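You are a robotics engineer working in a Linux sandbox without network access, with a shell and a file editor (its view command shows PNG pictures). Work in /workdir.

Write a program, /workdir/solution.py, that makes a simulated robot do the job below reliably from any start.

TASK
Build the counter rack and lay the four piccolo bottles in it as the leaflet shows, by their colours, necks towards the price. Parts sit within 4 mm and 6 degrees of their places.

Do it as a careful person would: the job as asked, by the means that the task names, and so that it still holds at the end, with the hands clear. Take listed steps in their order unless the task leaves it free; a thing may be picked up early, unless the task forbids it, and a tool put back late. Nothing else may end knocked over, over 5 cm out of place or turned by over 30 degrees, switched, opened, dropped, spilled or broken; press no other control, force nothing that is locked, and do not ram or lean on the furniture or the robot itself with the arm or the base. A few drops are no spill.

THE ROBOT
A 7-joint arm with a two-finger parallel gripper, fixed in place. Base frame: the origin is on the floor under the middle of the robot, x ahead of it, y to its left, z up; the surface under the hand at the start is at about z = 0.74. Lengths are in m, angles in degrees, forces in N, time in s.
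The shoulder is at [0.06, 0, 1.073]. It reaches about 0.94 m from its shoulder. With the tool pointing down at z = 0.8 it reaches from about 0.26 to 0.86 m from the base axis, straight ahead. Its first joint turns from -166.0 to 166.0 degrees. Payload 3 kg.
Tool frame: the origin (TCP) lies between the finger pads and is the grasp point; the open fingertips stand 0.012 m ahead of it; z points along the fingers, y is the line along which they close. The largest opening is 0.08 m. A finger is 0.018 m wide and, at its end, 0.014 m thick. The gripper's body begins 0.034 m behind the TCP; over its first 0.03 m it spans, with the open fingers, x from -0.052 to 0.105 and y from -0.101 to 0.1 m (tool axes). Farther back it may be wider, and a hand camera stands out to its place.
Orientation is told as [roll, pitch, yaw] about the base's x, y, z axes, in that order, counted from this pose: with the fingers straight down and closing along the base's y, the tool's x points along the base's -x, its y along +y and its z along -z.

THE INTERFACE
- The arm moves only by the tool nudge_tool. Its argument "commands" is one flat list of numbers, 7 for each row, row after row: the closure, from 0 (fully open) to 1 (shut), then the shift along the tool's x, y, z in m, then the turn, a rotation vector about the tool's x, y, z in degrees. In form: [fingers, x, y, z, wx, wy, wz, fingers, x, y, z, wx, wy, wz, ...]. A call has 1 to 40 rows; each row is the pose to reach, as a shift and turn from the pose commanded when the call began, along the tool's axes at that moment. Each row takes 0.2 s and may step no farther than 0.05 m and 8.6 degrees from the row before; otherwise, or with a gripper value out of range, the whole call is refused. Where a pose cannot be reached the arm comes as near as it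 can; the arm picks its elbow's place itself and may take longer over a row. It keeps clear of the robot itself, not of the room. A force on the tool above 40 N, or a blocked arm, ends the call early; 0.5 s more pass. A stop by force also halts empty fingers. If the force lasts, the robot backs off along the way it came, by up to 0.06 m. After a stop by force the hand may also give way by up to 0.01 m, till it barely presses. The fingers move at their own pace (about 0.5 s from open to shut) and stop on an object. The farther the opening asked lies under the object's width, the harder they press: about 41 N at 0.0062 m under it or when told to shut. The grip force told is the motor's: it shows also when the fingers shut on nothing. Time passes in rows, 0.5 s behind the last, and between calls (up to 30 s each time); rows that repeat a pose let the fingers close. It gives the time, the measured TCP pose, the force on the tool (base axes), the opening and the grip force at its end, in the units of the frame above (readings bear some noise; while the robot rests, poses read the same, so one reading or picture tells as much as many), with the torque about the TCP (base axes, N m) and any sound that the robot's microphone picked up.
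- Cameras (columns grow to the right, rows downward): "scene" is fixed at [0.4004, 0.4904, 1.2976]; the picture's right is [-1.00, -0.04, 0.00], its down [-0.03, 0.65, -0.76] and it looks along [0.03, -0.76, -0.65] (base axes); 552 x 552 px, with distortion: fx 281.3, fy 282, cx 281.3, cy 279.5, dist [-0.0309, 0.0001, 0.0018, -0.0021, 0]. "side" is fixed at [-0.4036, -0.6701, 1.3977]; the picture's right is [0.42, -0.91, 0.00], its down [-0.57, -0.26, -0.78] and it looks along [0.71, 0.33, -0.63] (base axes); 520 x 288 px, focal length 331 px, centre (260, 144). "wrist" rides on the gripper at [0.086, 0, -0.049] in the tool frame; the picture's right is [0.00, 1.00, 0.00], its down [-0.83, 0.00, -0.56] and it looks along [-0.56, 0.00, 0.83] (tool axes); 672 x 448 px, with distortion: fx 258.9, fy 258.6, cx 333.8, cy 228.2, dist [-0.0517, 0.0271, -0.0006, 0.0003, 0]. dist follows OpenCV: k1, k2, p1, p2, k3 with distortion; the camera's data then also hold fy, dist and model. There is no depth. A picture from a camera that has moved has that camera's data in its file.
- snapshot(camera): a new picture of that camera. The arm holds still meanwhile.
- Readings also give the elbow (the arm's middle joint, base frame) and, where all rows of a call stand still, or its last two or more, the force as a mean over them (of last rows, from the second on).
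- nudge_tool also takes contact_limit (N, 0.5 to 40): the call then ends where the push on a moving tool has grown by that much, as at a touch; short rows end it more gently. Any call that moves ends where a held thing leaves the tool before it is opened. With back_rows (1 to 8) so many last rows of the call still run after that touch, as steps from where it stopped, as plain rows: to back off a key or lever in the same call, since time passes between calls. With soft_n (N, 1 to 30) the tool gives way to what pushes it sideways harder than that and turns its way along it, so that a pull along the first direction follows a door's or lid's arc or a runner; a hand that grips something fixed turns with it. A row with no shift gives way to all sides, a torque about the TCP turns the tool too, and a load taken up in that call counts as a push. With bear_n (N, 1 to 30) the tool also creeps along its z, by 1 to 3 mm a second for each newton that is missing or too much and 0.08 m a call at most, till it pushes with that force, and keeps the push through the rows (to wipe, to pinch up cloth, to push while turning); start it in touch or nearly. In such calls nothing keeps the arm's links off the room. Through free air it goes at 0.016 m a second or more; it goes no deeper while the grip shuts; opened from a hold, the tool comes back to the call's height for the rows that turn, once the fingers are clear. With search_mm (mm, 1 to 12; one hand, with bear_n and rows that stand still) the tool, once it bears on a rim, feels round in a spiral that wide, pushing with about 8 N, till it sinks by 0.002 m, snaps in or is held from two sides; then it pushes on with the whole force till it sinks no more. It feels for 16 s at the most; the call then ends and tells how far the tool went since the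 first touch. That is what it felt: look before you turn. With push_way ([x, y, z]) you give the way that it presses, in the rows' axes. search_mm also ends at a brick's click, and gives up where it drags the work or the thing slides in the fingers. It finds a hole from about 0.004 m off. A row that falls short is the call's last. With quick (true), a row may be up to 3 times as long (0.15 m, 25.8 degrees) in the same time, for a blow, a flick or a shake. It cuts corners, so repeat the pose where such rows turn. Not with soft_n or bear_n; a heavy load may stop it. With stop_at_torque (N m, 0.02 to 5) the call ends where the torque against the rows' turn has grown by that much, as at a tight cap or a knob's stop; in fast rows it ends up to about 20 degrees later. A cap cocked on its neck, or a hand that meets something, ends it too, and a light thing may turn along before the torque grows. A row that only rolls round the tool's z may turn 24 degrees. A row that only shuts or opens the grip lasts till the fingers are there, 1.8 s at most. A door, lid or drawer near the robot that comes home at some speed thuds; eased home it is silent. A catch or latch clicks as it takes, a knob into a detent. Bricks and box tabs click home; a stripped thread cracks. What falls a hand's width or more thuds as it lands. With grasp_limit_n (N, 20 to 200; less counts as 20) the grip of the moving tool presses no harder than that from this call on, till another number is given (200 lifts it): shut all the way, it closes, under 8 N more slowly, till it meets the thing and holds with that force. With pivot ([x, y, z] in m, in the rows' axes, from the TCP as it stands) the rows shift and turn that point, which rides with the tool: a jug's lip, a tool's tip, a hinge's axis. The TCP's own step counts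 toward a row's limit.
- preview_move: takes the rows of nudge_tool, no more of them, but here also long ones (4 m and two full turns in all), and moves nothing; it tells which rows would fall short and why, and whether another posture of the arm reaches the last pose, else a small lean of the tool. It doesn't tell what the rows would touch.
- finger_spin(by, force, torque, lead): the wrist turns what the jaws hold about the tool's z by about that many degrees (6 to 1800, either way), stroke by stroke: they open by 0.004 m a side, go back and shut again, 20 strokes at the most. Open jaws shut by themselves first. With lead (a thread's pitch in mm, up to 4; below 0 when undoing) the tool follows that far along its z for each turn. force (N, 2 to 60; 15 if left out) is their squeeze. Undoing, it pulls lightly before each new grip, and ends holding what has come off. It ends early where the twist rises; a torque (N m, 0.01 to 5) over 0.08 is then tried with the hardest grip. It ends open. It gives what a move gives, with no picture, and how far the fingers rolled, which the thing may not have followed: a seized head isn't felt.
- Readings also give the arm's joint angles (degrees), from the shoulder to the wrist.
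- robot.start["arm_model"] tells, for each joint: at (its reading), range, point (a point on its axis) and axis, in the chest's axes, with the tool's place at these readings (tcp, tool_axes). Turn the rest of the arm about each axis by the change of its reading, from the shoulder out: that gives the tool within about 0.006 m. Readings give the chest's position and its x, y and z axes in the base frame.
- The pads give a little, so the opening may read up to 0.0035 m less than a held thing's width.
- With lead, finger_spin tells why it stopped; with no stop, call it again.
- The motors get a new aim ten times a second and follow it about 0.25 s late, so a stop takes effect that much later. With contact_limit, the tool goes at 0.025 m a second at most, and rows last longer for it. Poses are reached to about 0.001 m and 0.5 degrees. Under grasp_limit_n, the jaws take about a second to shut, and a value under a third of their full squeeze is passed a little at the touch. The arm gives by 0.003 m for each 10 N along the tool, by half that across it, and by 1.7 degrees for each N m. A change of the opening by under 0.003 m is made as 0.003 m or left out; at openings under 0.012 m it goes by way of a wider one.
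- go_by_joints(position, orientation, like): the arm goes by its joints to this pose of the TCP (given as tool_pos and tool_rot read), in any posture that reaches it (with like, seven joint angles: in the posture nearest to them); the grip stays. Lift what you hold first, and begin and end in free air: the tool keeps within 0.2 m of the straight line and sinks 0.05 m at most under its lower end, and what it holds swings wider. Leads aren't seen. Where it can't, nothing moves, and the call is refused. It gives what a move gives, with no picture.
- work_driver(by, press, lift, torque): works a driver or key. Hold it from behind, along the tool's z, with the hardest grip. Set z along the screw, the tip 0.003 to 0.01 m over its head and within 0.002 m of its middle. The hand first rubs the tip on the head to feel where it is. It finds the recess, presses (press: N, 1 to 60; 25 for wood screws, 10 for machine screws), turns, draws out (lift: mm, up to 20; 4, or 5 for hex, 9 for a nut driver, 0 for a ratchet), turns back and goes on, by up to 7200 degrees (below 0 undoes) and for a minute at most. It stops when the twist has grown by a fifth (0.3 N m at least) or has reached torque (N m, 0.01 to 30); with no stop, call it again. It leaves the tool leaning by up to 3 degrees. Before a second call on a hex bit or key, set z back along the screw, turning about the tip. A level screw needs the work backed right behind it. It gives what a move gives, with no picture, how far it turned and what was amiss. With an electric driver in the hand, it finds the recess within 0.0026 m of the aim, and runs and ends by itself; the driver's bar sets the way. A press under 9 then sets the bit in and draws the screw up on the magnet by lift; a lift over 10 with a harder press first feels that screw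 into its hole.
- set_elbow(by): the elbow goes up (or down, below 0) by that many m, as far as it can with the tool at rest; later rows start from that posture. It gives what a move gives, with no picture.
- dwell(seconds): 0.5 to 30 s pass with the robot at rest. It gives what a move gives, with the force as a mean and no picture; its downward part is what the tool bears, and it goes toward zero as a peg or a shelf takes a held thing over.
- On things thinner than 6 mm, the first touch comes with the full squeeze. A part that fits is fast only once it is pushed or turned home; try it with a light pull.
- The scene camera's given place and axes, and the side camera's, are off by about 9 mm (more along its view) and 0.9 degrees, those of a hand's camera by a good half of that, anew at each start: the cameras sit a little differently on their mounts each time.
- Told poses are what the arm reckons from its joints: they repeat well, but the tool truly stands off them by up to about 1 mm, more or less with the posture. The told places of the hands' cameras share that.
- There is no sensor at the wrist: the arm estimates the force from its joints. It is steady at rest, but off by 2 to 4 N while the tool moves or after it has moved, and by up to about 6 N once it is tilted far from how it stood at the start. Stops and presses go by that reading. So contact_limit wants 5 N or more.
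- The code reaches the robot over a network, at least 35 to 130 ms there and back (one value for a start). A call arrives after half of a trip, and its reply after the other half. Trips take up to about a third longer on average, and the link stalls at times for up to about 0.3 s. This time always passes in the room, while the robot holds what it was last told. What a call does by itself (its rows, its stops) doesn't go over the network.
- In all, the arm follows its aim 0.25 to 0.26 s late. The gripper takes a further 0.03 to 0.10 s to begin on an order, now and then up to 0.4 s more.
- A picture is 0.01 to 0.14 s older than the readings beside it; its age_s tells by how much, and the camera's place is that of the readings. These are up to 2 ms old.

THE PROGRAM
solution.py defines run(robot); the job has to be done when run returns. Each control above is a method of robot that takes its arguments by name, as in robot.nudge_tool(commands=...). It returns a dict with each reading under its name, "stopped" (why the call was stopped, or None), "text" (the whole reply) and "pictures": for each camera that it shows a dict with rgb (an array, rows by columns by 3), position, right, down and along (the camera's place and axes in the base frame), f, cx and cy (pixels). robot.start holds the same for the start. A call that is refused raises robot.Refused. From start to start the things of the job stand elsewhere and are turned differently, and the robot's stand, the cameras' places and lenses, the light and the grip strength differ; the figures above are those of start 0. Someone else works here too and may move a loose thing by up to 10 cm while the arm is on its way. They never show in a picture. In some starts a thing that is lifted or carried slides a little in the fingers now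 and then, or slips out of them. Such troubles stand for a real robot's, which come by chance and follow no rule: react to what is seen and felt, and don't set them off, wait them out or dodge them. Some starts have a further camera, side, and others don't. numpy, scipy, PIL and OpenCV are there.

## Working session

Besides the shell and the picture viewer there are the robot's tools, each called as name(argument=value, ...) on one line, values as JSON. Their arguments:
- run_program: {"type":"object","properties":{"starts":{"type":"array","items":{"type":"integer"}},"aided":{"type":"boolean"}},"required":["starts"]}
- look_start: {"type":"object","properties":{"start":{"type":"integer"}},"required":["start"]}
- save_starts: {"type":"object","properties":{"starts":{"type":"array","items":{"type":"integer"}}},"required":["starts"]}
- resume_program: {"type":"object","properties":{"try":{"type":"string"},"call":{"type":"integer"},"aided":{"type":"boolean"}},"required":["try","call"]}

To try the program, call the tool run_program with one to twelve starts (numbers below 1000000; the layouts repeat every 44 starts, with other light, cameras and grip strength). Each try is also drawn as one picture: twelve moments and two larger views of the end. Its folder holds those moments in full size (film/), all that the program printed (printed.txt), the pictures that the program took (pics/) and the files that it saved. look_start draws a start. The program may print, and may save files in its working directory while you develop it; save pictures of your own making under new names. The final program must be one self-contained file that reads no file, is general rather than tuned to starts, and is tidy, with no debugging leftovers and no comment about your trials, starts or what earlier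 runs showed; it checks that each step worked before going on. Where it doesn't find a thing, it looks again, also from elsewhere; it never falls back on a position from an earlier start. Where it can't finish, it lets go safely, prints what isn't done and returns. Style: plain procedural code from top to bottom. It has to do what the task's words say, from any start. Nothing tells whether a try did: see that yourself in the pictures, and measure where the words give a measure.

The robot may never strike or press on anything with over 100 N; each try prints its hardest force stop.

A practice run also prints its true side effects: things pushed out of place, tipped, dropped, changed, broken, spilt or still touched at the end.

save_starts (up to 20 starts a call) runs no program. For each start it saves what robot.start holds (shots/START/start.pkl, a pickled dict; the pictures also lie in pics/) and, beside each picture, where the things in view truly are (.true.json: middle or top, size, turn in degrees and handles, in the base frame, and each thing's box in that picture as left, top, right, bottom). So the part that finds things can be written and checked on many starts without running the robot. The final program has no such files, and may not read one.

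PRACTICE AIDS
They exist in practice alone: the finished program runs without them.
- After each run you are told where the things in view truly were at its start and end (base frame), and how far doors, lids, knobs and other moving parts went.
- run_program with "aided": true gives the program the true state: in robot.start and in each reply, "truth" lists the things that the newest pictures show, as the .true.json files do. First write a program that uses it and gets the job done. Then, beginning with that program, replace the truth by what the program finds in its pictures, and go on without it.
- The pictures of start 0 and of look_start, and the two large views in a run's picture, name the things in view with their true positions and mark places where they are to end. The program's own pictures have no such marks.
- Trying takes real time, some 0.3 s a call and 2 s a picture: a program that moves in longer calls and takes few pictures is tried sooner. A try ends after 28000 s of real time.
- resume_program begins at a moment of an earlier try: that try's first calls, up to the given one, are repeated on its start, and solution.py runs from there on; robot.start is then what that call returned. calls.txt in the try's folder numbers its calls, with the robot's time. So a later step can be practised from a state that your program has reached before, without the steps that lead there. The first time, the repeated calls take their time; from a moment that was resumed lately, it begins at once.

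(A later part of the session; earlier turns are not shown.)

```bash
cd /workdir && sed -n "61,80p;120,140p" runs/068_start460/log.txt | cut -c1-250; grep -h "STOP" runs/0[4-6]*/log.txt | sed 's/.*STOP //' | cut -c1-60 | sed 's/[0-9.]\+/N/g' | sort | uniq -c | sort -rn | head
```

```text
 > place 4
   [20] t 495.9 5  [0.5715, 0.1931, 0.9393] [0.2, 39.4, -117.9] F [0.1, 1.6, 1.3] w 0.0191 q [22, 6, -2, 137, 78, 26, 68]  
   [21] t 500.7 22  [0.2354, 0.3741, 0.9402] [1.2, -50.2, 7.2] F [1.7, 1.7, 2.4] w 0.0191 q [5, -35, 73, 161, -50, 18, 119]  
   [22] t 501.5 2  [0.2353, 0.3744, 0.9405] [1.2, -50.2, 7.1] F [1.6, 1.8, 2.3] w 0.0191 q [5, -35, 73, 161, -50, 18, 119]  
   [23] t 502.2 2  [0.2354, 0.3744, 0.9405] [1.2, -50.2, 7.1] F [1.7, 1.7, 2.3] w 0.0191 q [5, -35, 73, 161, -50, 18, 119]  
   [24] t 503.0 2  [0.2354, 0.3744, 0.9405] [1.2, -50.2, 7.1] F [1.7, 1.8, 2.4] w 0.0191 q [5, -35, 73, 161, -50, 18, 119]  
   [25] t 503.8 2  [0.2354, 0.3744, 0.9405] [1.2, -50.2, 7.1] F [1.7, 1.8, 2.4] w 0.0191 q [5, -35, 73, 161, -50, 18, 119]  
   [26] t 504.5 2  [0.2354, 0.3744, 0.9405] [1.2, -50.2, 7.1] F [1.7, 1.8, 2.4] w 0.0191 q [5, -35, 73, 161, -50, 18, 119]  
   [27] t 505.3 2  [0.2354, 0.3744, 0.9405] [1.2, -50.2, 7.1] F [1.7, 1.7, 2.4] w 0.0191 q [5, -35, 73, 161, -50, 18, 119]  
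   [28] t 506.1 3  [0.2354, 0.3744, 0.9405] [1.2, -50.2, 7.1] F [1.7, 1.7, 2.4] w 0.0191 q [5, -35, 73, 161, -50, 18, 119]  
   [29] t 506.9 3  [0.2354, 0.3744, 0.9405] [1.2, -50.2, 7.1] F [1.7, 1.7, 2.4] w 0.0191 q [5, -35, 73, 161, -50, 18, 119]  
   [30] t 507.6 3  [0.2354, 0.3744, 0.9405] [1.2, -50.2, 7.1] F [1.8, 1.7, 2.4] w 0.0191 q [5, -35, 73, 161, -50, 18, 119]  
   [31] t 508.4 3  [0.2354, 0.3744, 0.9405] [1.2, -50.2, 7.1] F [1.7, 1.8, 2.5] w 0.0191 q [5, -35, 73, 161, -50, 18, 119]  
   [32] t 509.1 3  [0.2354, 0.3744, 0.9405] [1.2, -50.2, 7.1] F [1.7, 1.8, 2.3] w 0.0191 q [5, -35, 73, 161, -50, 18, 119]  
   [33] t 509.9 3  [0.2354, 0.3744, 0.9405] [1.2, -50.2, 7.1] F [1.8, 1.7, 2.4] w 0.0191 q [5, -35, 73, 161, -50, 18, 119]  
   [34] t 510.7 5  [0.2343, 0.3753, 0.9404] [0.8, -50.6, 4.6] F [2.5, 1.3, 1.7] w 0.0191 q [5, -34, 74, 160, -47, 22, 119]  
   [35] t 511.4 5  [0.2344, 0.3753, 0.9403] [0.8, -50.6, 4.1] F [2.2, 1.4, 2.8] w 0.0191 q [5, -34, 74, 160, -47, 22, 119]  
   [36] t 512.2 5  [0.2346, 0.3752, 0.9403] [0.8, -50.6, 4.1] F [2.2, 1.2, 2.9] w 0.0191 q [5, -34, 74, 160, -47, 22, 119]  
   [37] t 513.0 5  [0.2346, 0.3752, 0.9403] [0.8, -50.6, 4.1] F [2.2, 1.3, 2.8] w 0.0191 q [5, -34, 74, 160, -47, 22, 119]  
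   [38] t 513.8 5  [0.2346, 0.3752, 0.9403] [0.8, -50.6, 4.1] F [2.3, 1.3, 2.7] w 0.0191 q [5, -34, 74, 160, -47, 22, 119]  
   [78] t 544.8 3  [0.2345, 0.3745, 0.9401] [0.8, -50.6, 2.1] F [2.6, 1.1, 1.6] w 0.0191 q [6, -33, 75, 159, -45, 25, 119]  
   [79] t 545.5 3  [0.2345, 0.3745, 0.9401] [0.8, -50.6, 2.1] F [2.6, 1.2, 1.6] w 0.0191 q [6, -33, 75, 159, -45, 25, 119]  
   [80] t 546.3 3  [0.2345, 0.3745, 0.9401] [0.8, -50.6, 2.1] F [2.7, 1.2, 1.6] w 0.0191 q [6, -33, 75, 159, -45, 25, 119]  
   [81] t 547.0 3  [0.2345, 0.3745, 0.9401] [0.8, -50.6, 2.1] F [2.7, 1.2, 1.6] w 0.0191 q [6, -33, 75, 159, -45, 25, 119]  
  < line_up None  
  > put_back
   [82] t 552.0 22  [0.5692, 0.1927, 0.9383] [0.2, 37.4, -119.0] F [0.8, 1.2, -1.2] w 0.0191 q [-18, 8, 39, 138, 71, 20, 74]  
   [83] t 553.6 5  [0.5694, 0.194, 0.8045] [0.3, 37.9, -118.7] F [0.4, 1.2, 1.9] w 0.0191 q [-17, 33, 39, 128, 98, 7, 35]  
   [84] t 554.6 2  [0.5707, 0.1942, 0.8055] [0.3, 37.4, -119.2] F [0.6, 0.6, 0.3] w 0.0191 q [-17, 33, 39, 127, 97, 7, 37]  
   [85] t 555.5 2  [0.5702, 0.1933, 0.8051] [0.3, 37.4, -118.7] F [1.0, 1.2, 0.8] w 0.0191 q [-17, 33, 39, 128, 96, 7, 37]  
   > lower_into (570.1 193.9 775.0 | 179.8 -37.6 61.2)
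    [86] t 558.5 12 {'contact_limit': 10} [0.5698, 0.1941, 0.774] [0.3, 38.1, -118.7] F [0.1, -0.3, 4.6] w 0.0191 q [-15, 38, 36, 124, 104, 8, 26]  
   < lower_into True cpu0.0 
   [87] t 560.3 3  [0.5696, 0.1943, 0.774] [0.3, 38.2, -118.6] F [0.5, 1.6, 0.9] w 0.0361 q [-15, 38, 36, 124, 105, 8, 26]  
   [88] t 561.9 5  [0.5475, 0.1547, 0.8318] [-0.3, 37.7, -119.0] F [1.1, 1.6, 0.2] w 0.0361 q [-22, 23, 40, 136, 92, 13, 42]  
   [89] t 563.4 3  [0.5475, 0.1547, 0.8318] [-0.2, 37.7, -119.0] F [1.1, 1.7, 0.3] w 0.0798 q [-22, 24, 40, 136, 92, 13, 42]  
  < put_back None cpu0.0 
 < place False cpu0.3 
 [90] t 564.8 4  [0.5473, 0.1541, 0.9502] [-0.3, 37.6, -119.1] F [0.5, 1.1, 0.0] w 0.0798 q [-23, 0, 39, 143, 73, 27, 71]  
 [91] t 566.0 3  [0.5473, 0.1541, 0.9502] [-0.2, 37.7, -119.0] F [0.6, 1.2, 0.0] w 0.0798 q [-23, 0, 39, 143, 73, 27, 71]  
 > survey [0.55 0.15 0.83]
    362 stopped in row N: the force on the tool changed by as much a
     17 stopped in row N: the force on the tool changed by as much 
     14 stopped in row N: the held thing left the tool; the commande
     10 stopped in row N: the force on the tool passed its limit at 
      8 stopped in row N: the arm was blocked (arm near the robot's 
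      3 stopped in row N: it sank and bears again, or is held from 
      2 stopped in row N: the held thing left the tool; the command
      1 stopped in row N: the force on the tool passed its limit at
      1 stopped in row N: the arm was blocked (arm near the robot's
```

```bash
cd /workdir && cat tmp/sub.py && cat > tmp/e1.py <<'EOF'
import sys; sys.path.insert(0,'/workdir/tmp')
from sub import *
sub('c_motion','''def note(reply):''','''def twist_of(hand):
    """How far the last joint stands from the middle of its range with the hand in a pose and the elbow up."""
    along = hand[:3, 2]
    wrist = hand[:3, 3] - 0.207 * along
    offset = 0.088 * level(azimuth(wrist))
    for _ in range(3):
        reach = wrist - offset - SHOULDER
        span = np.clip(np.linalg.norm(reach), 0.15, 0.715)
        slope = np.arcsin(unit(reach)[2]) - np.arccos((span ** 2 + 0.0476) / (0.7856 * span)) - 0.2116
        forearm = np.cos(slope) * level(heading(reach)) + np.sin(slope) * UP
        offset = 0.088 * unit(forearm - along * (forearm @ along))
    return wrap(heading(-offset @ hand[:3, :3]) - 47)


def note(reply):''')
sub('c_motion','''    if abs(twist) > 187:
''','''    if abs(twist + wrap(twist_of(goal) - twist)) > 187:
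''')
sub('c_motion','''def mend_posture():
    """Brings the elbow back over the shoulder when the arm has wound itself up; with a load, only near a joint's limit."""
    first, second, third, _, fifth = np.abs(state.reading["joint angles"][:5])
    if max(first, third) < 155 and second < 92 if state.held else third < 55 and fifth < 135:
        return
''','''def is_wound_up():
    """Whether the elbow has wandered far from its place; with a load, only whether a joint is near its limit."""
    first, second, third, _, fifth = np.abs(state.reading["joint angles"][:5])
    return (max(first, third) >= 155 or second >= 92) if state.held else (third >= 55 or fifth >= 135)


def unwind():
    """Takes the arm by its joints to a plain posture, high over the table and with the elbow over the shoulder."""
''')
sub('c_motion','''    mend_posture()
''','''    if is_wound_up():
        unwind()
''')
sub('e_plan','''    room = clearance(hand, opening, points)
    twist = wrap(tool_angles(hand)[2] - azimuth(place) - 47) + 47
    cost = lean / 10 + abs(twist - 10) / 90 + max(abs(twist - 47) - 155, 0) / 10
''','''    room = clearance(hand, opening, points)
    if room < -brush:
        return np.inf
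    twist, twist_above = twist_of(hand), twist_of(shifted(hand, 0.1 * UP))
    cost = lean / 10 + abs(twist + 37) / 90 + max(abs(twist) - 155, 0) / 10
    cost += max(abs(twist) - 135, abs(twist_above) - 135, 0) * lean / 150
    cost += 4 * sum(np.allclose(hand[:3, :3], other[:3, :3], atol=0.25) and np.hypot(*(hand - other)[:2, 3]) < 0.05
                    for other in state.unreached)
''')
sub('e_plan','''+ max(-room, 0) * 3000 if room > -brush else np.inf''','''+ max(-room, 0) * 3000''')
sub('f_work','''            options = options[1:] + options[:1]
''','''            state.unreached.append(above)
            options, gap = seatings(number, state.held.pose), high
''')
sub('f_work','''    if travel(shifted(home, UP * 0.03), exact=True) and holding():
        lower_into(home)
''','''    arrived = travel(shifted(home, UP * 0.03), exact=True)
    if not arrived and holding():
        unwind()
        arrived = travel(shifted(home, UP * 0.03), exact=True)
    if arrived and holding():
        lower_into(home)
''')
sub('f_work','''    state.setbacks = 0
''','''    state.unreached = []                # poses over the rack that the arm fell short of
    state.setbacks = 0
''')
EOF
python tmp/e1.py; diff -r src tmp/src_v067; cat tmp/h.py
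```

```text
def sub(f,a,b):
    f='/workdir/'+f; s=open(f).read(); assert s.count(a)==1,(f,a,s.count(a)); open(f,'w').write(s.replace(a,b))
def subf(f,name,new):
    """replace a whole top-level function"""
    import re
    f='/workdir/'+f; s=open(f).read()
    m=re.search(r'^def '+name+r'\(.*?(?=^\S|\Z)',s[0:],re.S|re.M) 
    i=s.index('def '+name+'(') if s.startswith('def '+name+'(') else s.index('\ndef '+name+'(')+1
    m=re.search(r'\n\n\n(?=\S)',s[i:]); j=i+m.start()+1 if m else len(s)
    open(f,'w').write(s[:i]+new.strip('\n')+'\n'+s[j:])
import sys,glob,pickle,time,types,os
import numpy as np,cv2
S=types.ModuleType('S')
exec(compile(''.join(open(f).read() for f in sorted(glob.glob('/workdir/src/[a-y]_*.py'))),'S','exec'),S.__dict__)
globals().update({k:v for k,v in S.__dict__.items() if not k.startswith('__')})
def hand_from(pic):
    A=np.array([pic['right'],pic['down'],pic['along']]).T; B=np.array([[0,1,0],[-.8269,0,-.5623],[-.5623,0,.8269]]).T
    H=np.eye(4); H[:3,:3]=Rotation.from_matrix(A@B.T).as_matrix(); H[:3,3]=pic['position']-H[:3,:3]@[.0849,0.0006,-.0492]; return H
def ld(f):
    r=pickle.load(open(glob.glob(f+'*.pkl' if not f.endswith('.pkl') else f)[0],'rb')); pic=r['pictures']['wrist']; L=r.get('last')
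    H=make_pose(L['tool_pos'],*L['tool_rot'])@FINGERS_DOWN if L else hand_from(pic)
    state.lens=r['lens'] if 'lens' in r else np.linalg.inv(H)@told_pose(pic); v=make_view(pic,H,L['grip_width'] if L else .08); v.rgb=pic['rgb']; v.name=f
    v.truth=[t for t in (r.get('truth') or (L or {}).get('truth') or []) if any(k in t['name'] for k in('rack','cradle','piccolo'))]
    return v
def true_things(v):
    out=[]; b=iter(['green','pink','pink','green'])
    for t in v.truth:
        c=np.array(t['centre']); n=t['name']
        if 'plinth' in n: k,p='rack',make_pose(c-[0,0,.027],yaw=t['yaw'])
        elif 'post' in n: k,p='post',make_pose(c)
        elif 'rail' in n: k=n.replace('cradle ',''); p=make_pose(c-[0,0,t['size'][2]/2],yaw=t['yaw'])
        else: k,p=next(b)+' bottle',make_pose(c,pitch=90,yaw=t['yaw']-90)
        out.append(SimpleNamespace(kind=k,pose=p,tilt=t['tilt']))
    return out
def draw(v,things,sc=2,screens=(),im=None):
    if im is None: im=cv2.resize(v.rgb[:,:,::-1],None,fx=sc,fy=sc,interpolation=cv2.INTER_CUBIC)
    for t in things:
        p,n,w=outline(v,t.kind,t.pose,list(screens)+faces_of([o for o in things if o is not t]))
        for q in project(v,apply(t.pose,p)): cv2.circle(im,tuple(int(x) for x in np.rint(((q+.5)*sc-.5)*8)),5,(255,255,0),-1,cv2.LINE_AA,3)
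    return im
np.set_printoptions(suppress=True,linewidth=200,precision=3)
state.mount=np.zeros(6)Traceback (most recent call last):
  File "/workdir/tmp/e1.py", line 3, in <module>
    sub('c_motion','''def note(reply):''','''def twist_of(hand):
    ~~~^^^^^^^^^^^^^^^^^^^^^^^^^^^^^^^^^^^^^^^^^^^^^^^^^^^^^^^^^
        """How far the last joint stands from the middle of its range with the hand in a pose and the elbow up."""
        ^^^^^^^^^^^^^^^^^^^^^^^^^^^^^^^^^^^^^^^^^^^^^^^^^^^^^^^^^^^^^^^^^^^^^^^^^^^^^^^^^^^^^^^^^^^^^^^^^^^^^^^^^^
    ...<11 lines>...
    
    
    def note(reply):''')
    ^^^^^^^^^^^^^^^^^^^^
  File "/workdir/tmp/sub.py", line 2, in sub
    f='/workdir/'+f; s=open(f).read(); assert s.count(a)==1,(f,a,s.count(a)); open(f,'w').write(s.replace(a,b))
                       ~~~~^^^
FileNotFoundError: [Errno 2] No such file or directory: '/workdir/c_motion'
```

```bash
cd /workdir && sed -i "s/sub('\([a-z_]*\)'/sub('src\/\1.py'/" tmp/e1.py && python tmp/e1.py && cat > tmp/e2.py <<'EOF'
import sys; sys.path.insert(0,'/workdir/tmp')
from sub import *
subf('src/c_motion.py','path_to','''
def path_to(goal, stride):
    """Poses on the straight way to a goal, turning the way round that the wrist allows."""
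    start, angles = state.hand[:3, 3], tool_angles(state.hand)
    shift, turn = goal[:3, 3] - start, wrap(tool_angles(goal) - angles)
    way = [make_pose(start + shift * share, *(angles + turn * share)) @ FINGERS_DOWN for share in np.linspace(0, 1, 13)]
    twist = np.unwrap([-47 - state.reading["joint angles"][6], *map(twist_of, way)], period=360)[-1]
    if abs(twist) > 187 and not is_at(goal, 0.15, 10):
        turn[2] -= 360 * np.sign(twist)
    count = int(max(np.linalg.norm(shift) / stride, np.hypot(abs(turn[0]) + abs(turn[2]), turn[1]) / 7.5)) + 1
    return [make_pose(start + shift * share, *(angles + turn * share)) @ FINGERS_DOWN
            for share in np.arange(1, count + 1) / count]
''')
EOF
python tmp/e2.py; diff -r src tmp/src_v067; python -c "import numpy; print(numpy.__version__)"; ./build.sh tmp/devhook.py tmp/restore.py tmp/rest_data.py
```

```text
diff -r src/c_motion.py tmp/src_v067/c_motion.py
26,39d25
< def twist_of(hand):
<     """How far the last joint stands from the middle of its range with the hand in a pose and the elbow up."""
<     along = hand[:3, 2]
<     wrist = hand[:3, 3] - 0.207 * along
<     offset = 0.088 * level(azimuth(wrist))
<     for _ in range(3):
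<         reach = wrist - offset - SHOULDER
<         span = np.clip(np.linalg.norm(reach), 0.15, 0.715)
<         slope = np.arcsin(unit(reach)[2]) - np.arccos((span ** 2 + 0.0476) / (0.7856 * span)) - 0.2116
<         forearm = np.cos(slope) * level(heading(reach)) + np.sin(slope) * UP
<         offset = 0.088 * unit(forearm - along * (forearm @ along))
<     return wrap(heading(-offset @ hand[:3, :3]) - 47)
< 
< 
48,55c34,43
<     start, angles = state.hand[:3, 3], tool_angles(state.hand)
<     shift, turn = goal[:3, 3] - start, wrap(tool_angles(goal) - angles)
<     way = [make_pose(start + shift * share, *(angles + turn * share)) @ FINGERS_DOWN for share in np.linspace(0, 1, 13)]
<     twist = np.unwrap([-47 - state.reading["joint angles"][6], *map(twist_of, way)], period=360)[-1]
<     if abs(twist) > 187 and not is_at(goal, 0.15, 10):
<         turn[2] -= 360 * np.sign(twist)
<     count = int(max(np.linalg.norm(shift) / stride, np.hypot(abs(turn[0]) + abs(turn[2]), turn[1]) / 7.5)) + 1
<     return [make_pose(start + shift * share, *(angles + turn * share)) @ FINGERS_DOWN
---
>     start, first, last = state.hand[:3, 3], tool_angles(state.hand), tool_angles(goal)
>     wound = azimuth(start) - state.reading["joint angles"][6]
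>     first[2] = wound + wrap(first[2] - wound)
>     last[2] = first[2] + wrap(last[2] - first[2])
>     twist = last[2] - azimuth(goal[:3, 3]) - 47
>     if abs(twist) > 187:
>         last[2] -= 360 * np.sign(twist)
>     roll, pitch, yaw = abs(last - first)
>     count = int(max(np.linalg.norm(goal[:3, 3] - start) / stride, np.hypot(roll + yaw, pitch) / 7.5)) + 1
>     return [make_pose(start + (goal[:3, 3] - start) * share, *(first + (last - first) * share)) @ FINGERS_DOWN
97,98c85,86
< def is_wound_up():
<     """Whether the elbow has wandered far from its place; with a load, only whether a joint is near its limit."""
---
> def mend_posture():
>     """Brings the elbow back over the shoulder when the arm has wound itself up; with a load, only near a joint's limit."""
100,104c88,89
<     return (max(first, third) >= 155 or second >= 92) if state.held else (third >= 55 or fifth >= 135)
< 
< 
< def unwind():
<     """Takes the arm by its joints to a plain posture, high over the table and with the elbow over the shoulder."""
---
>     if max(first, third) < 155 and second < 92 if state.held else third < 55 and fifth < 135:
>         return
158,159c143
<     if is_wound_up():
<         unwind()
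---
>     mend_posture()
diff -r src/e_plan.py tmp/src_v067/e_plan.py
67,73c67,68
<     if room < -brush:
<         return np.inf
<     twist, twist_above = twist_of(hand), twist_of(shifted(hand, 0.1 * UP))
<     cost = lean / 10 + abs(twist + 37) / 90 + max(abs(twist) - 155, 0) / 10
<     cost += max(abs(twist) - 135, abs(twist_above) - 135, 0) * lean / 150
<     cost += 4 * sum(np.allclose(hand[:3, :3], other[:3, :3], atol=0.25) and np.hypot(*(hand - other)[:2, 3]) < 0.05
<                     for other in state.unreached)
---
>     twist = wrap(tool_angles(hand)[2] - azimuth(place) - 47) + 47
>     cost = lean / 10 + abs(twist - 10) / 90 + max(abs(twist - 47) - 155, 0) / 10
75c70
<     return cost + max(0.008 - room, 0) * 400 + max(-room, 0) * 3000
---
>     return cost + max(0.008 - room, 0) * 400 + max(-room, 0) * 3000 if room > -brush else np.inf
diff -r src/f_work.py tmp/src_v067/f_work.py
100,101c100
<             state.unreached.append(above)
<             options, gap = seatings(number, state.held.pose), high
---
>             options = options[1:] + options[:1]
132,136c131
<     arrived = travel(shifted(home, UP * 0.03), exact=True)
<     if not arrived and holding():
<         unwind()
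<         arrived = travel(shifted(home, UP * 0.03), exact=True)
<     if arrived and holding():
---
>     if travel(shifted(home, UP * 0.03), exact=True) and holding():
297d291
<     state.unreached = []                # poses over the rack that the arm fell short of
2.3.5
1567 solution.py
```

```bash
cd /workdir && export OMP_NUM_THREADS=1 && cat >> tmp/t4.py <<'EOF'
print('outliers')
seen=set()
for r,o in zip(A,O):
    if abs(o[1])>60:
        k=tuple((r[:3]*30).round())+tuple((r[3:6]/15).round())
        if k in seen: continue
        seen.add(k); print(r[:6],r[6:].astype(int),'lean',round(o[0]),'new',round(o[1]),'old',round(o[2]),'b',round(o[3]))
for lean in(0,8,16,24,32,40):
  print('lean outwards',lean,[ [round(wrap(twist_of(tool_pose((r,0,z),0,-lean))+47)) for r in(.28,.32,.36,.4,.45,.5,.6,.7)] for z in(.77,.85,.95)])
EOF
python tmp/t4.py | tail -50 | cut -c1-200
```

```text
[0.8, -50.6, 2.1] (np.float64(-138.15079341830906), np.float64(50.62628865679405)) (np.float64(-158.77753714189973), np.float64(48.3758040513424))
[0, -50, -10] (np.float64(-139.26307149511868), np.float64(58.60948849261757)) (np.float64(-156.20894295861783), np.float64(52.55177490756358))
[0, -50, -30] (np.float64(-144.2615527168063), np.float64(70.04256418845918)) (np.float64(-156.04687060611337), np.float64(60.63247331010139))
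(np.float64(-30.868703359698312), np.float64(27.41162507624613))
outliers
[  0.571   0.047   0.789  35.6    -0.1   -40.8  ] [-56  46  51 144   4 -12  17] lean 36 new 74 old -29 b 25
[  0.586   0.064   0.783  34.6    -0.6   -41.   ] [-49  45  46 141  -3 -12  27] lean 35 new 83 old -21 b 23
[  0.386  -0.269   0.784  32.7    -0.3   -98.9  ] [-96  38  44 160  -1 -30  36] lean 33 new 107 old -23 b 21
[  0.363  -0.264   1.053  33.2    -0.3   -98.8  ] [-158   30  120  134  164  -33 -111] lean 33 new -135 old -169 b 29
[  0.326  -0.26    0.795  28.2    -0.4   -97.5  ] [-100   28   38  167  -18  -26   46] lean 28 new 116 old -7 b 19
[  0.326  -0.26    0.855  28.2    -0.4   -97.5  ] [-122   15   52  166  -59  -16   84] lean 28 new 135 old 31 b 15
[  0.339  -0.262   0.848  32.6    -0.3   -97.5  ] [-107   18   38  166  -49  -24   76] lean 33 new 134 old 22 b 19
[  0.34   -0.261   1.041  32.5    -0.7   -97.3  ] [-162   32  121  137  164  -33 -115] lean 33 new -134 old -169 b 31
[  0.347  -0.266   1.05   33.4    -1.1   -97.8  ] [-161   31  121  136  163  -33 -114] lean 33 new -134 old -169 b 30
[  0.336  -0.259   0.907  33.6    -1.    -97.6  ] [-114    5   42  160  -90  -26  118] lean 34 new 154 old 64 b 16
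[  0.394  -0.313   0.951  33.7    -1.2   -97.7  ] [-152   41   89  154  -66   13   92] lean 34 new 107 old 37 b 17
[  0.359  -0.264   0.785  32.3     0.    -97.4  ] [-88  32  27 162 -26 -31  56] lean 32 new 127 old 0 b 22
[  0.335  -0.261   0.895  32.3     0.    -97.4  ] [-115    9   43  158  -92  -23  120] lean 32 new 157 old 66 b 17
[  0.345  -0.266   0.919  34.8    -2.5   -97.9  ] [-146    9   75  159  -90  -21  118] lean 35 new 154 old 63 b 15
[   0.824   -0.08     0.814    0.9     48.1   -175.   ] [ -12   56   -1   93  -41  -21 -152] lean 48 new -162 old 39 b 17
[   0.851   -0.081    0.789    1.4     48.3   -173.8  ] [ -16   64    4   82  -44  -16 -153] lean 48 new -167 old 39 b 17
[   0.881   -0.078    0.762    1.1     47.9   -174.1  ] [ -20   73   12   69  -47   -9 -157] lean 48 new -179 old 34 b 14
[   0.826   -0.081    0.95     1.2     47.9   -174.1  ] [ -30   41   21  100  -48   -6 -156] lean 48 new 171 old 36 b 12
[  0.847  -0.005   0.862 -43.3    -3.    108.1  ] [ -31   56   33   93  -25    0 -102] lean 43 new 94 old 6 b 14
[   0.53    -0.221    0.784   22.5      0.2   -100.   ] [-50  33  32 137  52 -13  20] lean 23 new 100 old -55 b 13
[   0.532   -0.221    0.95    33.      -0.3   -100.2  ] [-108   11   81  152    6   -5   65] lean 33 new 107 old -10 b 7
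[  0.596   0.078   0.854  40.5     0.3   -40.8  ] [-61  43  60 144  -1  -8  27] lean 41 new 73 old -22 b 27
[  0.638   0.218   0.778  32.6    -0.1   -47.6  ] [ -9  44  28 126   6 -14  49] lean 33 new 113 old -19 b 14
[  0.374   0.181   0.835  -0.1   -25.6    59.3  ] [128 -31 -99 169  44 -23 -82] lean 26 new 73 old -53 b 12
[  0.382   0.193   0.804  -0.2   -26.9    59.2  ] [ 139  -41 -112  166   38  -32  -83] lean 27 new 77 old -55 b 14
[  0.392   0.209   0.769  -0.2   -26.6    59.2  ] [ 156  -40 -131  162   19  -33  -64] lean 27 new 100 old -37 b 16
[  0.252   0.406   0.944   1.6   -50.4    68.4  ] [ -45   50   91  155 -141   27   93] lean 50 new -98 old 97 b 13
[  0.255   0.406   0.859   1.3   -48.4    69.   ] [ -35   62   74  153 -153   35   91] lean 48 new -96 old 96 b 24
[  0.256   0.406   0.838   1.4   -48.6    68.5  ] [ -33   65   70  152 -157   38   90] lean 49 new -96 old 94 b 28
[  0.237   0.352   1.101   1.1   -48.4    68.8  ] [-87  54 136 168 -73  18  42] lean 48 new 95 old 47 b 5
[  0.542  -0.017   0.825 -19.9     0.    107.1  ] [  12   18   -5  142   78    5 -178] lean 20 new 65 old -69 b 9
[  0.552  -0.013   0.797 -20.2     0.5   107.2  ] [   9   24   -2  136   90    4 -189] lean 20 new 69 old -80 b 11
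[  0.56   -0.017   0.824 -20.2     0.5   119.5  ] [ 137  -24 -146  146  -15   -2 -117] lean 20 new 95 old 4 b 9
[  0.57   -0.012   0.798 -19.9     0.    119.2  ] [ 145  -28 -153  143  -16   -4 -116] lean 20 new 108 old 5 b 10
[  0.593  -0.001   0.826 -20.2     0.8   120.9  ] [ 139  -27 -147  140  -28    2 -106] lean 20 new 90 old 15 b 9
[  0.321   0.325   0.796   8.4     0.1   -43.7  ] [ 58  16  -4 156  10   0  88] lean 8 new -83 old -7 b 1
[  0.457  -0.024   0.795   8.6    -0.1   -92.2  ] [ 12  15  -6 156  46   0  53] lean 9 new 136 old -36 b 2
[  0.522   0.182   0.785  31.8    -0.4   -49.3  ] [ 13  32  -2 146 -32 -31  92] lean 32 new 164 old 21 b 13
[  0.505   0.167   0.95   31.6    -0.4   -49.4  ] [-84  22  90 153 -62   3 111] lean 32 new 125 old 41 b 7
lean outwards 0 [[-180, -180, -180, 0, 0, 0, 0, 0], [0, 0, 0, 0, 0, 0, 0, 0], [0, 0, 0, 0, 0, 0, 0, 0]]
lean outwards 8 [[-180, -180, -180, -180, -180, 0, 0, 0], [0, 0, 0, 0, 0, 0, 0, 0], [0, 0, 0, 0, 0, 0, 0, 0]]
lean outwards 16 [[-180, -180, -180, -180, -180, -180, -180, 0], [-180, -180, -180, -180, 0, 0, 0, 0], [0, 0, 0, 0, 0, 0, 0, 0]]
lean outwards 24 [[-180, -180, -180, -180, -180, -180, -180, -180], [-180, -180, -180, -180, -180, -180, -180, 0], [0, 0, 0, 0, 0, 0, 0, 0]]
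lean outwards 32 [[-180, -180, -180, -180, -180, -180, -180, -180], [-180, -180, -180, -180, -180, -180, -180, -180], [0, 0, 0, 0, 0, 0, 0, 0]]
lean outwards 40 [[-180, -180, -180, -180, -180, -180, -180, -180], [-180, -180, -180, -180, -180, -180, -180, -180], [180, 0, 0, 0, -180, -180, -180, -180]]
```

```bash
cd /workdir && cp tmp/src_v067/*.py src/ && cat > tmp/e1.py <<'EOF'
import sys; sys.path.insert(0,'/workdir/tmp')
from sub import *
sub('src/c_motion.py','''def mend_posture():
    """Brings the elbow back over the shoulder when the arm has wound itself up; with a load, only near a joint's limit."""
    first, second, third, _, fifth = np.abs(state.reading["joint angles"][:5])
    if max(first, third) < 155 and second < 92 if state.held else third < 55 and fifth < 135:
        return
''','''def is_wound_up():
    """Whether the elbow has wandered far from its place; with a load, only whether a joint is near its limit."""
    first, second, third, _, fifth = np.abs(state.reading["joint angles"][:5])
    return (max(first, third) >= 155 or second >= 92) if state.held else (third >= 55 or fifth >= 135)


def unwind():
    """Takes the arm by its joints to a plain posture, high over the table and with the elbow over the shoulder."""
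''')
sub('src/c_motion.py','''    mend_posture()
''','''    if is_wound_up():
        unwind()
''')
sub('src/e_plan.py','''    outwards = -hand[:3, 2] @ level(azimuth(place))
    if lean > 70 or outwards > 0.45 or''','''    outwards = hand[:3, 2] @ level(azimuth(place))
    if lean > 70 or outwards < -0.45 or''')
sub('src/e_plan.py','''    cost += max(stretch(hand) - 0.695, 0)''','''    cost += max(outwards - 1.15 * np.hypot(*place[:2]), 0) * 40
    cost += 4 * sum(np.allclose(hand[:3], other[:3], atol=0.25) for other in state.unreached)
    cost += max(stretch(hand) - 0.695, 0)''')
sub('src/f_work.py','''            options = options[1:] + options[:1]
''','''            state.unreached.append(above)
            options, gap = seatings(number, state.held.pose), high
''')
sub('src/f_work.py','''    if travel(shifted(home, UP * 0.03), exact=True) and holding():
        lower_into(home)
''','''    arrived = travel(shifted(home, UP * 0.03), exact=True)
    if not arrived and holding():
        unwind()
        arrived = travel(shifted(home, UP * 0.03), exact=True)
    if arrived and holding():
        lower_into(home)
''')
sub('src/f_work.py','''    state.setbacks = 0
''','''    state.unreached = []                # poses over the rack that the arm fell short of
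    state.setbacks = 0
''')
EOF
python tmp/e1.py; diff -r src tmp/src_v067 | grep -c '^[<>]'; ./build.sh tmp/devhook.py tmp/restore.py tmp/rest_data.py
```

```text
30
1552 solution.py
```

```bash
cd /workdir && sed -i 's/sum(np.allclose(hand\[:3\], other\[:3\], atol=0.25) for other in state.unreached)/sum(abs(hand - other).max() < 0.25 for other in state.unreached)/' src/e_plan.py && grep -n unreached src/*.py && ./build.sh tmp/devhook.py tmp/restore.py tmp/rest_data.py
```

```text
src/e_plan.py:70:    cost += 4 * sum(abs(hand - other).max() < 0.25 for other in state.unreached)
src/f_work.py:100:            state.unreached.append(above)
src/f_work.py:297:    state.unreached = []                # poses over the rack that the arm fell short of
1552 solution.py
```

resume_program(try="067_start460", call=250, aided=true)

```text
start 460: the program ran to its end; ended at 1345 s after 502 calls; force stops 0; side effects: none; picture: runs/069_start460/film.png
truly, at the start (base frame, m): rack plinth middle [0.347, 0.368, 0.767], turned -35.0 degrees; rack post middle [0.587, 0.282, 0.798], turned -35.0 degrees; rack post middle [0.636, 0.247, 0.798], turned -35.0 degrees; rack post middle [0.685, 0.213, 0.798], turned -35.0 degrees; rack post middle [0.734, 0.178, 0.798], turned -35.0 degrees; low cradle rail middle [0.619, 0.198, 0.762], turned 151.0 degrees; tall cradle rail middle [0.57, 0.085, 0.768], turned 151.0 degrees; piccolo bottle middle [0.108, 0.584, 0.775], turned 54.0 degrees; piccolo bottle middle [0.064, 0.525, 0.775], turned 54.0 degrees; piccolo bottle middle [0.151, 0.644, 0.775], turned 54.0 degrees; piccolo bottle middle [0.195, 0.704, 0.775], turned 54.0 degrees; parts board middle [0.13, 0.612, 0.747], turned -36.0 degrees
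truly, at the end (base frame, m): rack plinth middle [0.347, 0.368, 0.767], turned -35.0 degrees; rack post middle [0.462, 0.358, 0.807], turned -68.0 degrees; rack post middle [0.396, 0.265, 0.807], turned -3.0 degrees; rack post middle [0.573, 0.23, 0.772], turned -31.0 degrees; rack post middle [0.298, 0.472, 0.807], turned 50.0 degrees; low cradle rail middle [0.608, 0.208, 0.762], turned 153.0 degrees; tall cradle rail middle [0.56, 0.087, 0.768], turned 152.0 degrees; piccolo bottle middle [0.108, 0.584, 0.775], turned 54.0 degrees; piccolo bottle middle [0.382, 0.348, 0.796], turned -35.0 degrees; piccolo bottle middle [0.151, 0.644, 0.775], turned 54.0 degrees; piccolo bottle middle [0.317, 0.395, 0.796], turned -35.0 degrees; parts board middle [0.592, 0.153, 0.754], turned -34.0 degrees; leaflet middle [0.616, 0.604, 0.873], turned -41.0 degrees
Not done: step 5, a post.
Not done: step 7, a low rail.
Not done: step 8, a tall rail.
Not done: step 9, a pink bottle.
Not done: step 10, a green bottle.
placed 5 pics 71 cpu 148 err 1 0 0 1 99 1 99 99 80 80
```

```bash
cd /workdir && grep -n "put_back\|line_up\|best_plan\|> pick\|< pick\|> place\|park" runs/069_start460/log.txt | cut -c1-220 | head -70
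```

```text
37: < best_plan plan 17.4 #4 o0.036000000000000004 post(583.6 218.3 772.0 | 89.9 0.1 151.7) m+0.06/108s inhand(22.0 0.0 20.5 | -50.0 -0.0 -90.0)  
38: > pick plan 17.4 #4 o0.036000000000000004 post(583.6 218.3 772.0 | 89.9 0.1 151.7) m+0.06/108s inhand(22.0 0.0 20.5 | -50.0 -0.0 -90.0)
56: < pick True cpu0.3 
57: > place 4
120:  < line_up None  
121:  > put_back
138:  < put_back None cpu0.1 
197: < best_plan plan 20.5 #4 o0.036000000000000004 post(583.2 218.3 772.8 | 90.0 0.4 151.7) m+0.06/149s inhand(17.3 0.0 18.0 | -45.0 -0.0 -90.0)  
198: > pick plan 20.5 #4 o0.036000000000000004 post(583.2 218.3 772.8 | 90.0 0.4 151.7) m+0.06/149s inhand(17.3 0.0 18.0 | -45.0 -0.0 -90.0)
211: < pick False cpu0.1 
227: < best_plan plan 23.6 #4 o0.036000000000000004 post(583.7 218.0 773.0 | 90.6 0.5 151.7) m+0.07/50s inhand(22.9 -0.0 19.4 | -50.0 0.0 -90.0)  
228: > pick plan 23.6 #4 o0.036000000000000004 post(583.7 218.0 773.0 | 90.6 0.5 151.7) m+0.07/50s inhand(22.9 -0.0 19.4 | -50.0 0.0 -90.0)
243: < pick True cpu0.3 
244: > place 4
306:  < line_up None  
307:  > put_back
324:  < put_back None cpu0.1 
373: < best_plan plan 30.0 #4 o0.036000000000000004 post(584.5 218.7 772.5 | 90.0 0.5 150.3) m+0.05/149s inhand(18.5 0.0 16.8 | -50.0 0.0 -90.0)  
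374: > pick plan 30.0 #4 o0.036000000000000004 post(584.5 218.7 772.5 | 90.0 0.5 150.3) m+0.05/149s inhand(18.5 0.0 16.8 | -50.0 0.0 -90.0)
387: < pick False cpu0.1 
421: < best_plan plan 33.8 #4 o0.036000000000000004 post(572.9 231.3 772.2 | 0.7 89.7 60.7) m+0.07/150s inhand(-22.5 0.0 10.9 | -114.0 -0.0 -90.0)  
422: > pick plan 33.8 #4 o0.036000000000000004 post(572.9 231.3 772.2 | 0.7 89.7 60.7) m+0.07/150s inhand(-22.5 0.0 10.9 | -114.0 -0.0 -90.0)
435: < pick False cpu0.1 
452: < best_plan None  
455: < best_plan plan 32.8 #4 o0.036000000000000004 post(573.0 231.2 773.2 | -9.6 89.9 50.5) m+0.08/53s inhand(21.1 0.0 21.3 | -45.0 0.0 -90.0)  
456: > pick plan 32.8 #4 o0.036000000000000004 post(573.0 231.2 773.2 | -9.6 89.9 50.5) m+0.08/53s inhand(21.1 0.0 21.3 | -45.0 0.0 -90.0)
475: < pick True cpu0.3 
476: > place 4
527:  < line_up None  
528:  > put_back
541:  < put_back None cpu0.0 
603: < best_plan None  
606: < best_plan plan 36.5 #4 o0.036000000000000004 post(573.2 230.2 773.7 | 89.8 0.4 148.9) m+0.06/149s inhand(21.2 0.0 21.2 | -45.0 0.0 -90.0)  
607: > pick plan 36.5 #4 o0.036000000000000004 post(573.2 230.2 773.7 | 89.8 0.4 148.9) m+0.06/149s inhand(21.2 0.0 21.2 | -45.0 0.0 -90.0)
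626: < pick True cpu0.3 
627: > place 4
675:  < line_up None  
676:  > put_back
689:  < put_back None cpu0.0 
734: < best_plan None  
737: < best_plan plan 34.2 #4 o0.036000000000000004 post(573.6 230.8 772.7 | -165.5 89.5 -106.9) m+0.08/148s inhand(-22.6 0.0 10.8 | -114.0 0.0 -90.0)  
738: > pick plan 34.2 #4 o0.036000000000000004 post(573.6 230.8 772.7 | -165.5 89.5 -106.9) m+0.08/148s inhand(-22.6 0.0 10.8 | -114.0 0.0 -90.0)
752: < pick False cpu0.1 
769: < best_plan None  
772: < best_plan plan 37.8 #4 o0.036000000000000004 post(573.9 230.8 773.5 | -40.2 89.8 18.6) m+0.07/53s inhand(-22.8 -0.0 10.2 | -114.0 0.0 -90.0)  
773: > pick plan 37.8 #4 o0.036000000000000004 post(573.9 230.8 773.5 | -40.2 89.8 18.6) m+0.07/53s inhand(-22.8 -0.0 10.2 | -114.0 0.0 -90.0)
787: < pick False cpu0.1 
804: < best_plan None  
807: < best_plan None  
853: < best_plan None  
856: < best_plan None  
902: < best_plan None  
905: < best_plan None  
951: < best_plan None  
954: < best_plan None  
1001: < best_plan None  
1004: < best_plan None  
1050: < best_plan None  
1053: < best_plan None  
1099: < best_plan None  
1102: < best_plan None  
1148: < best_plan None  
1151: < best_plan None  
```

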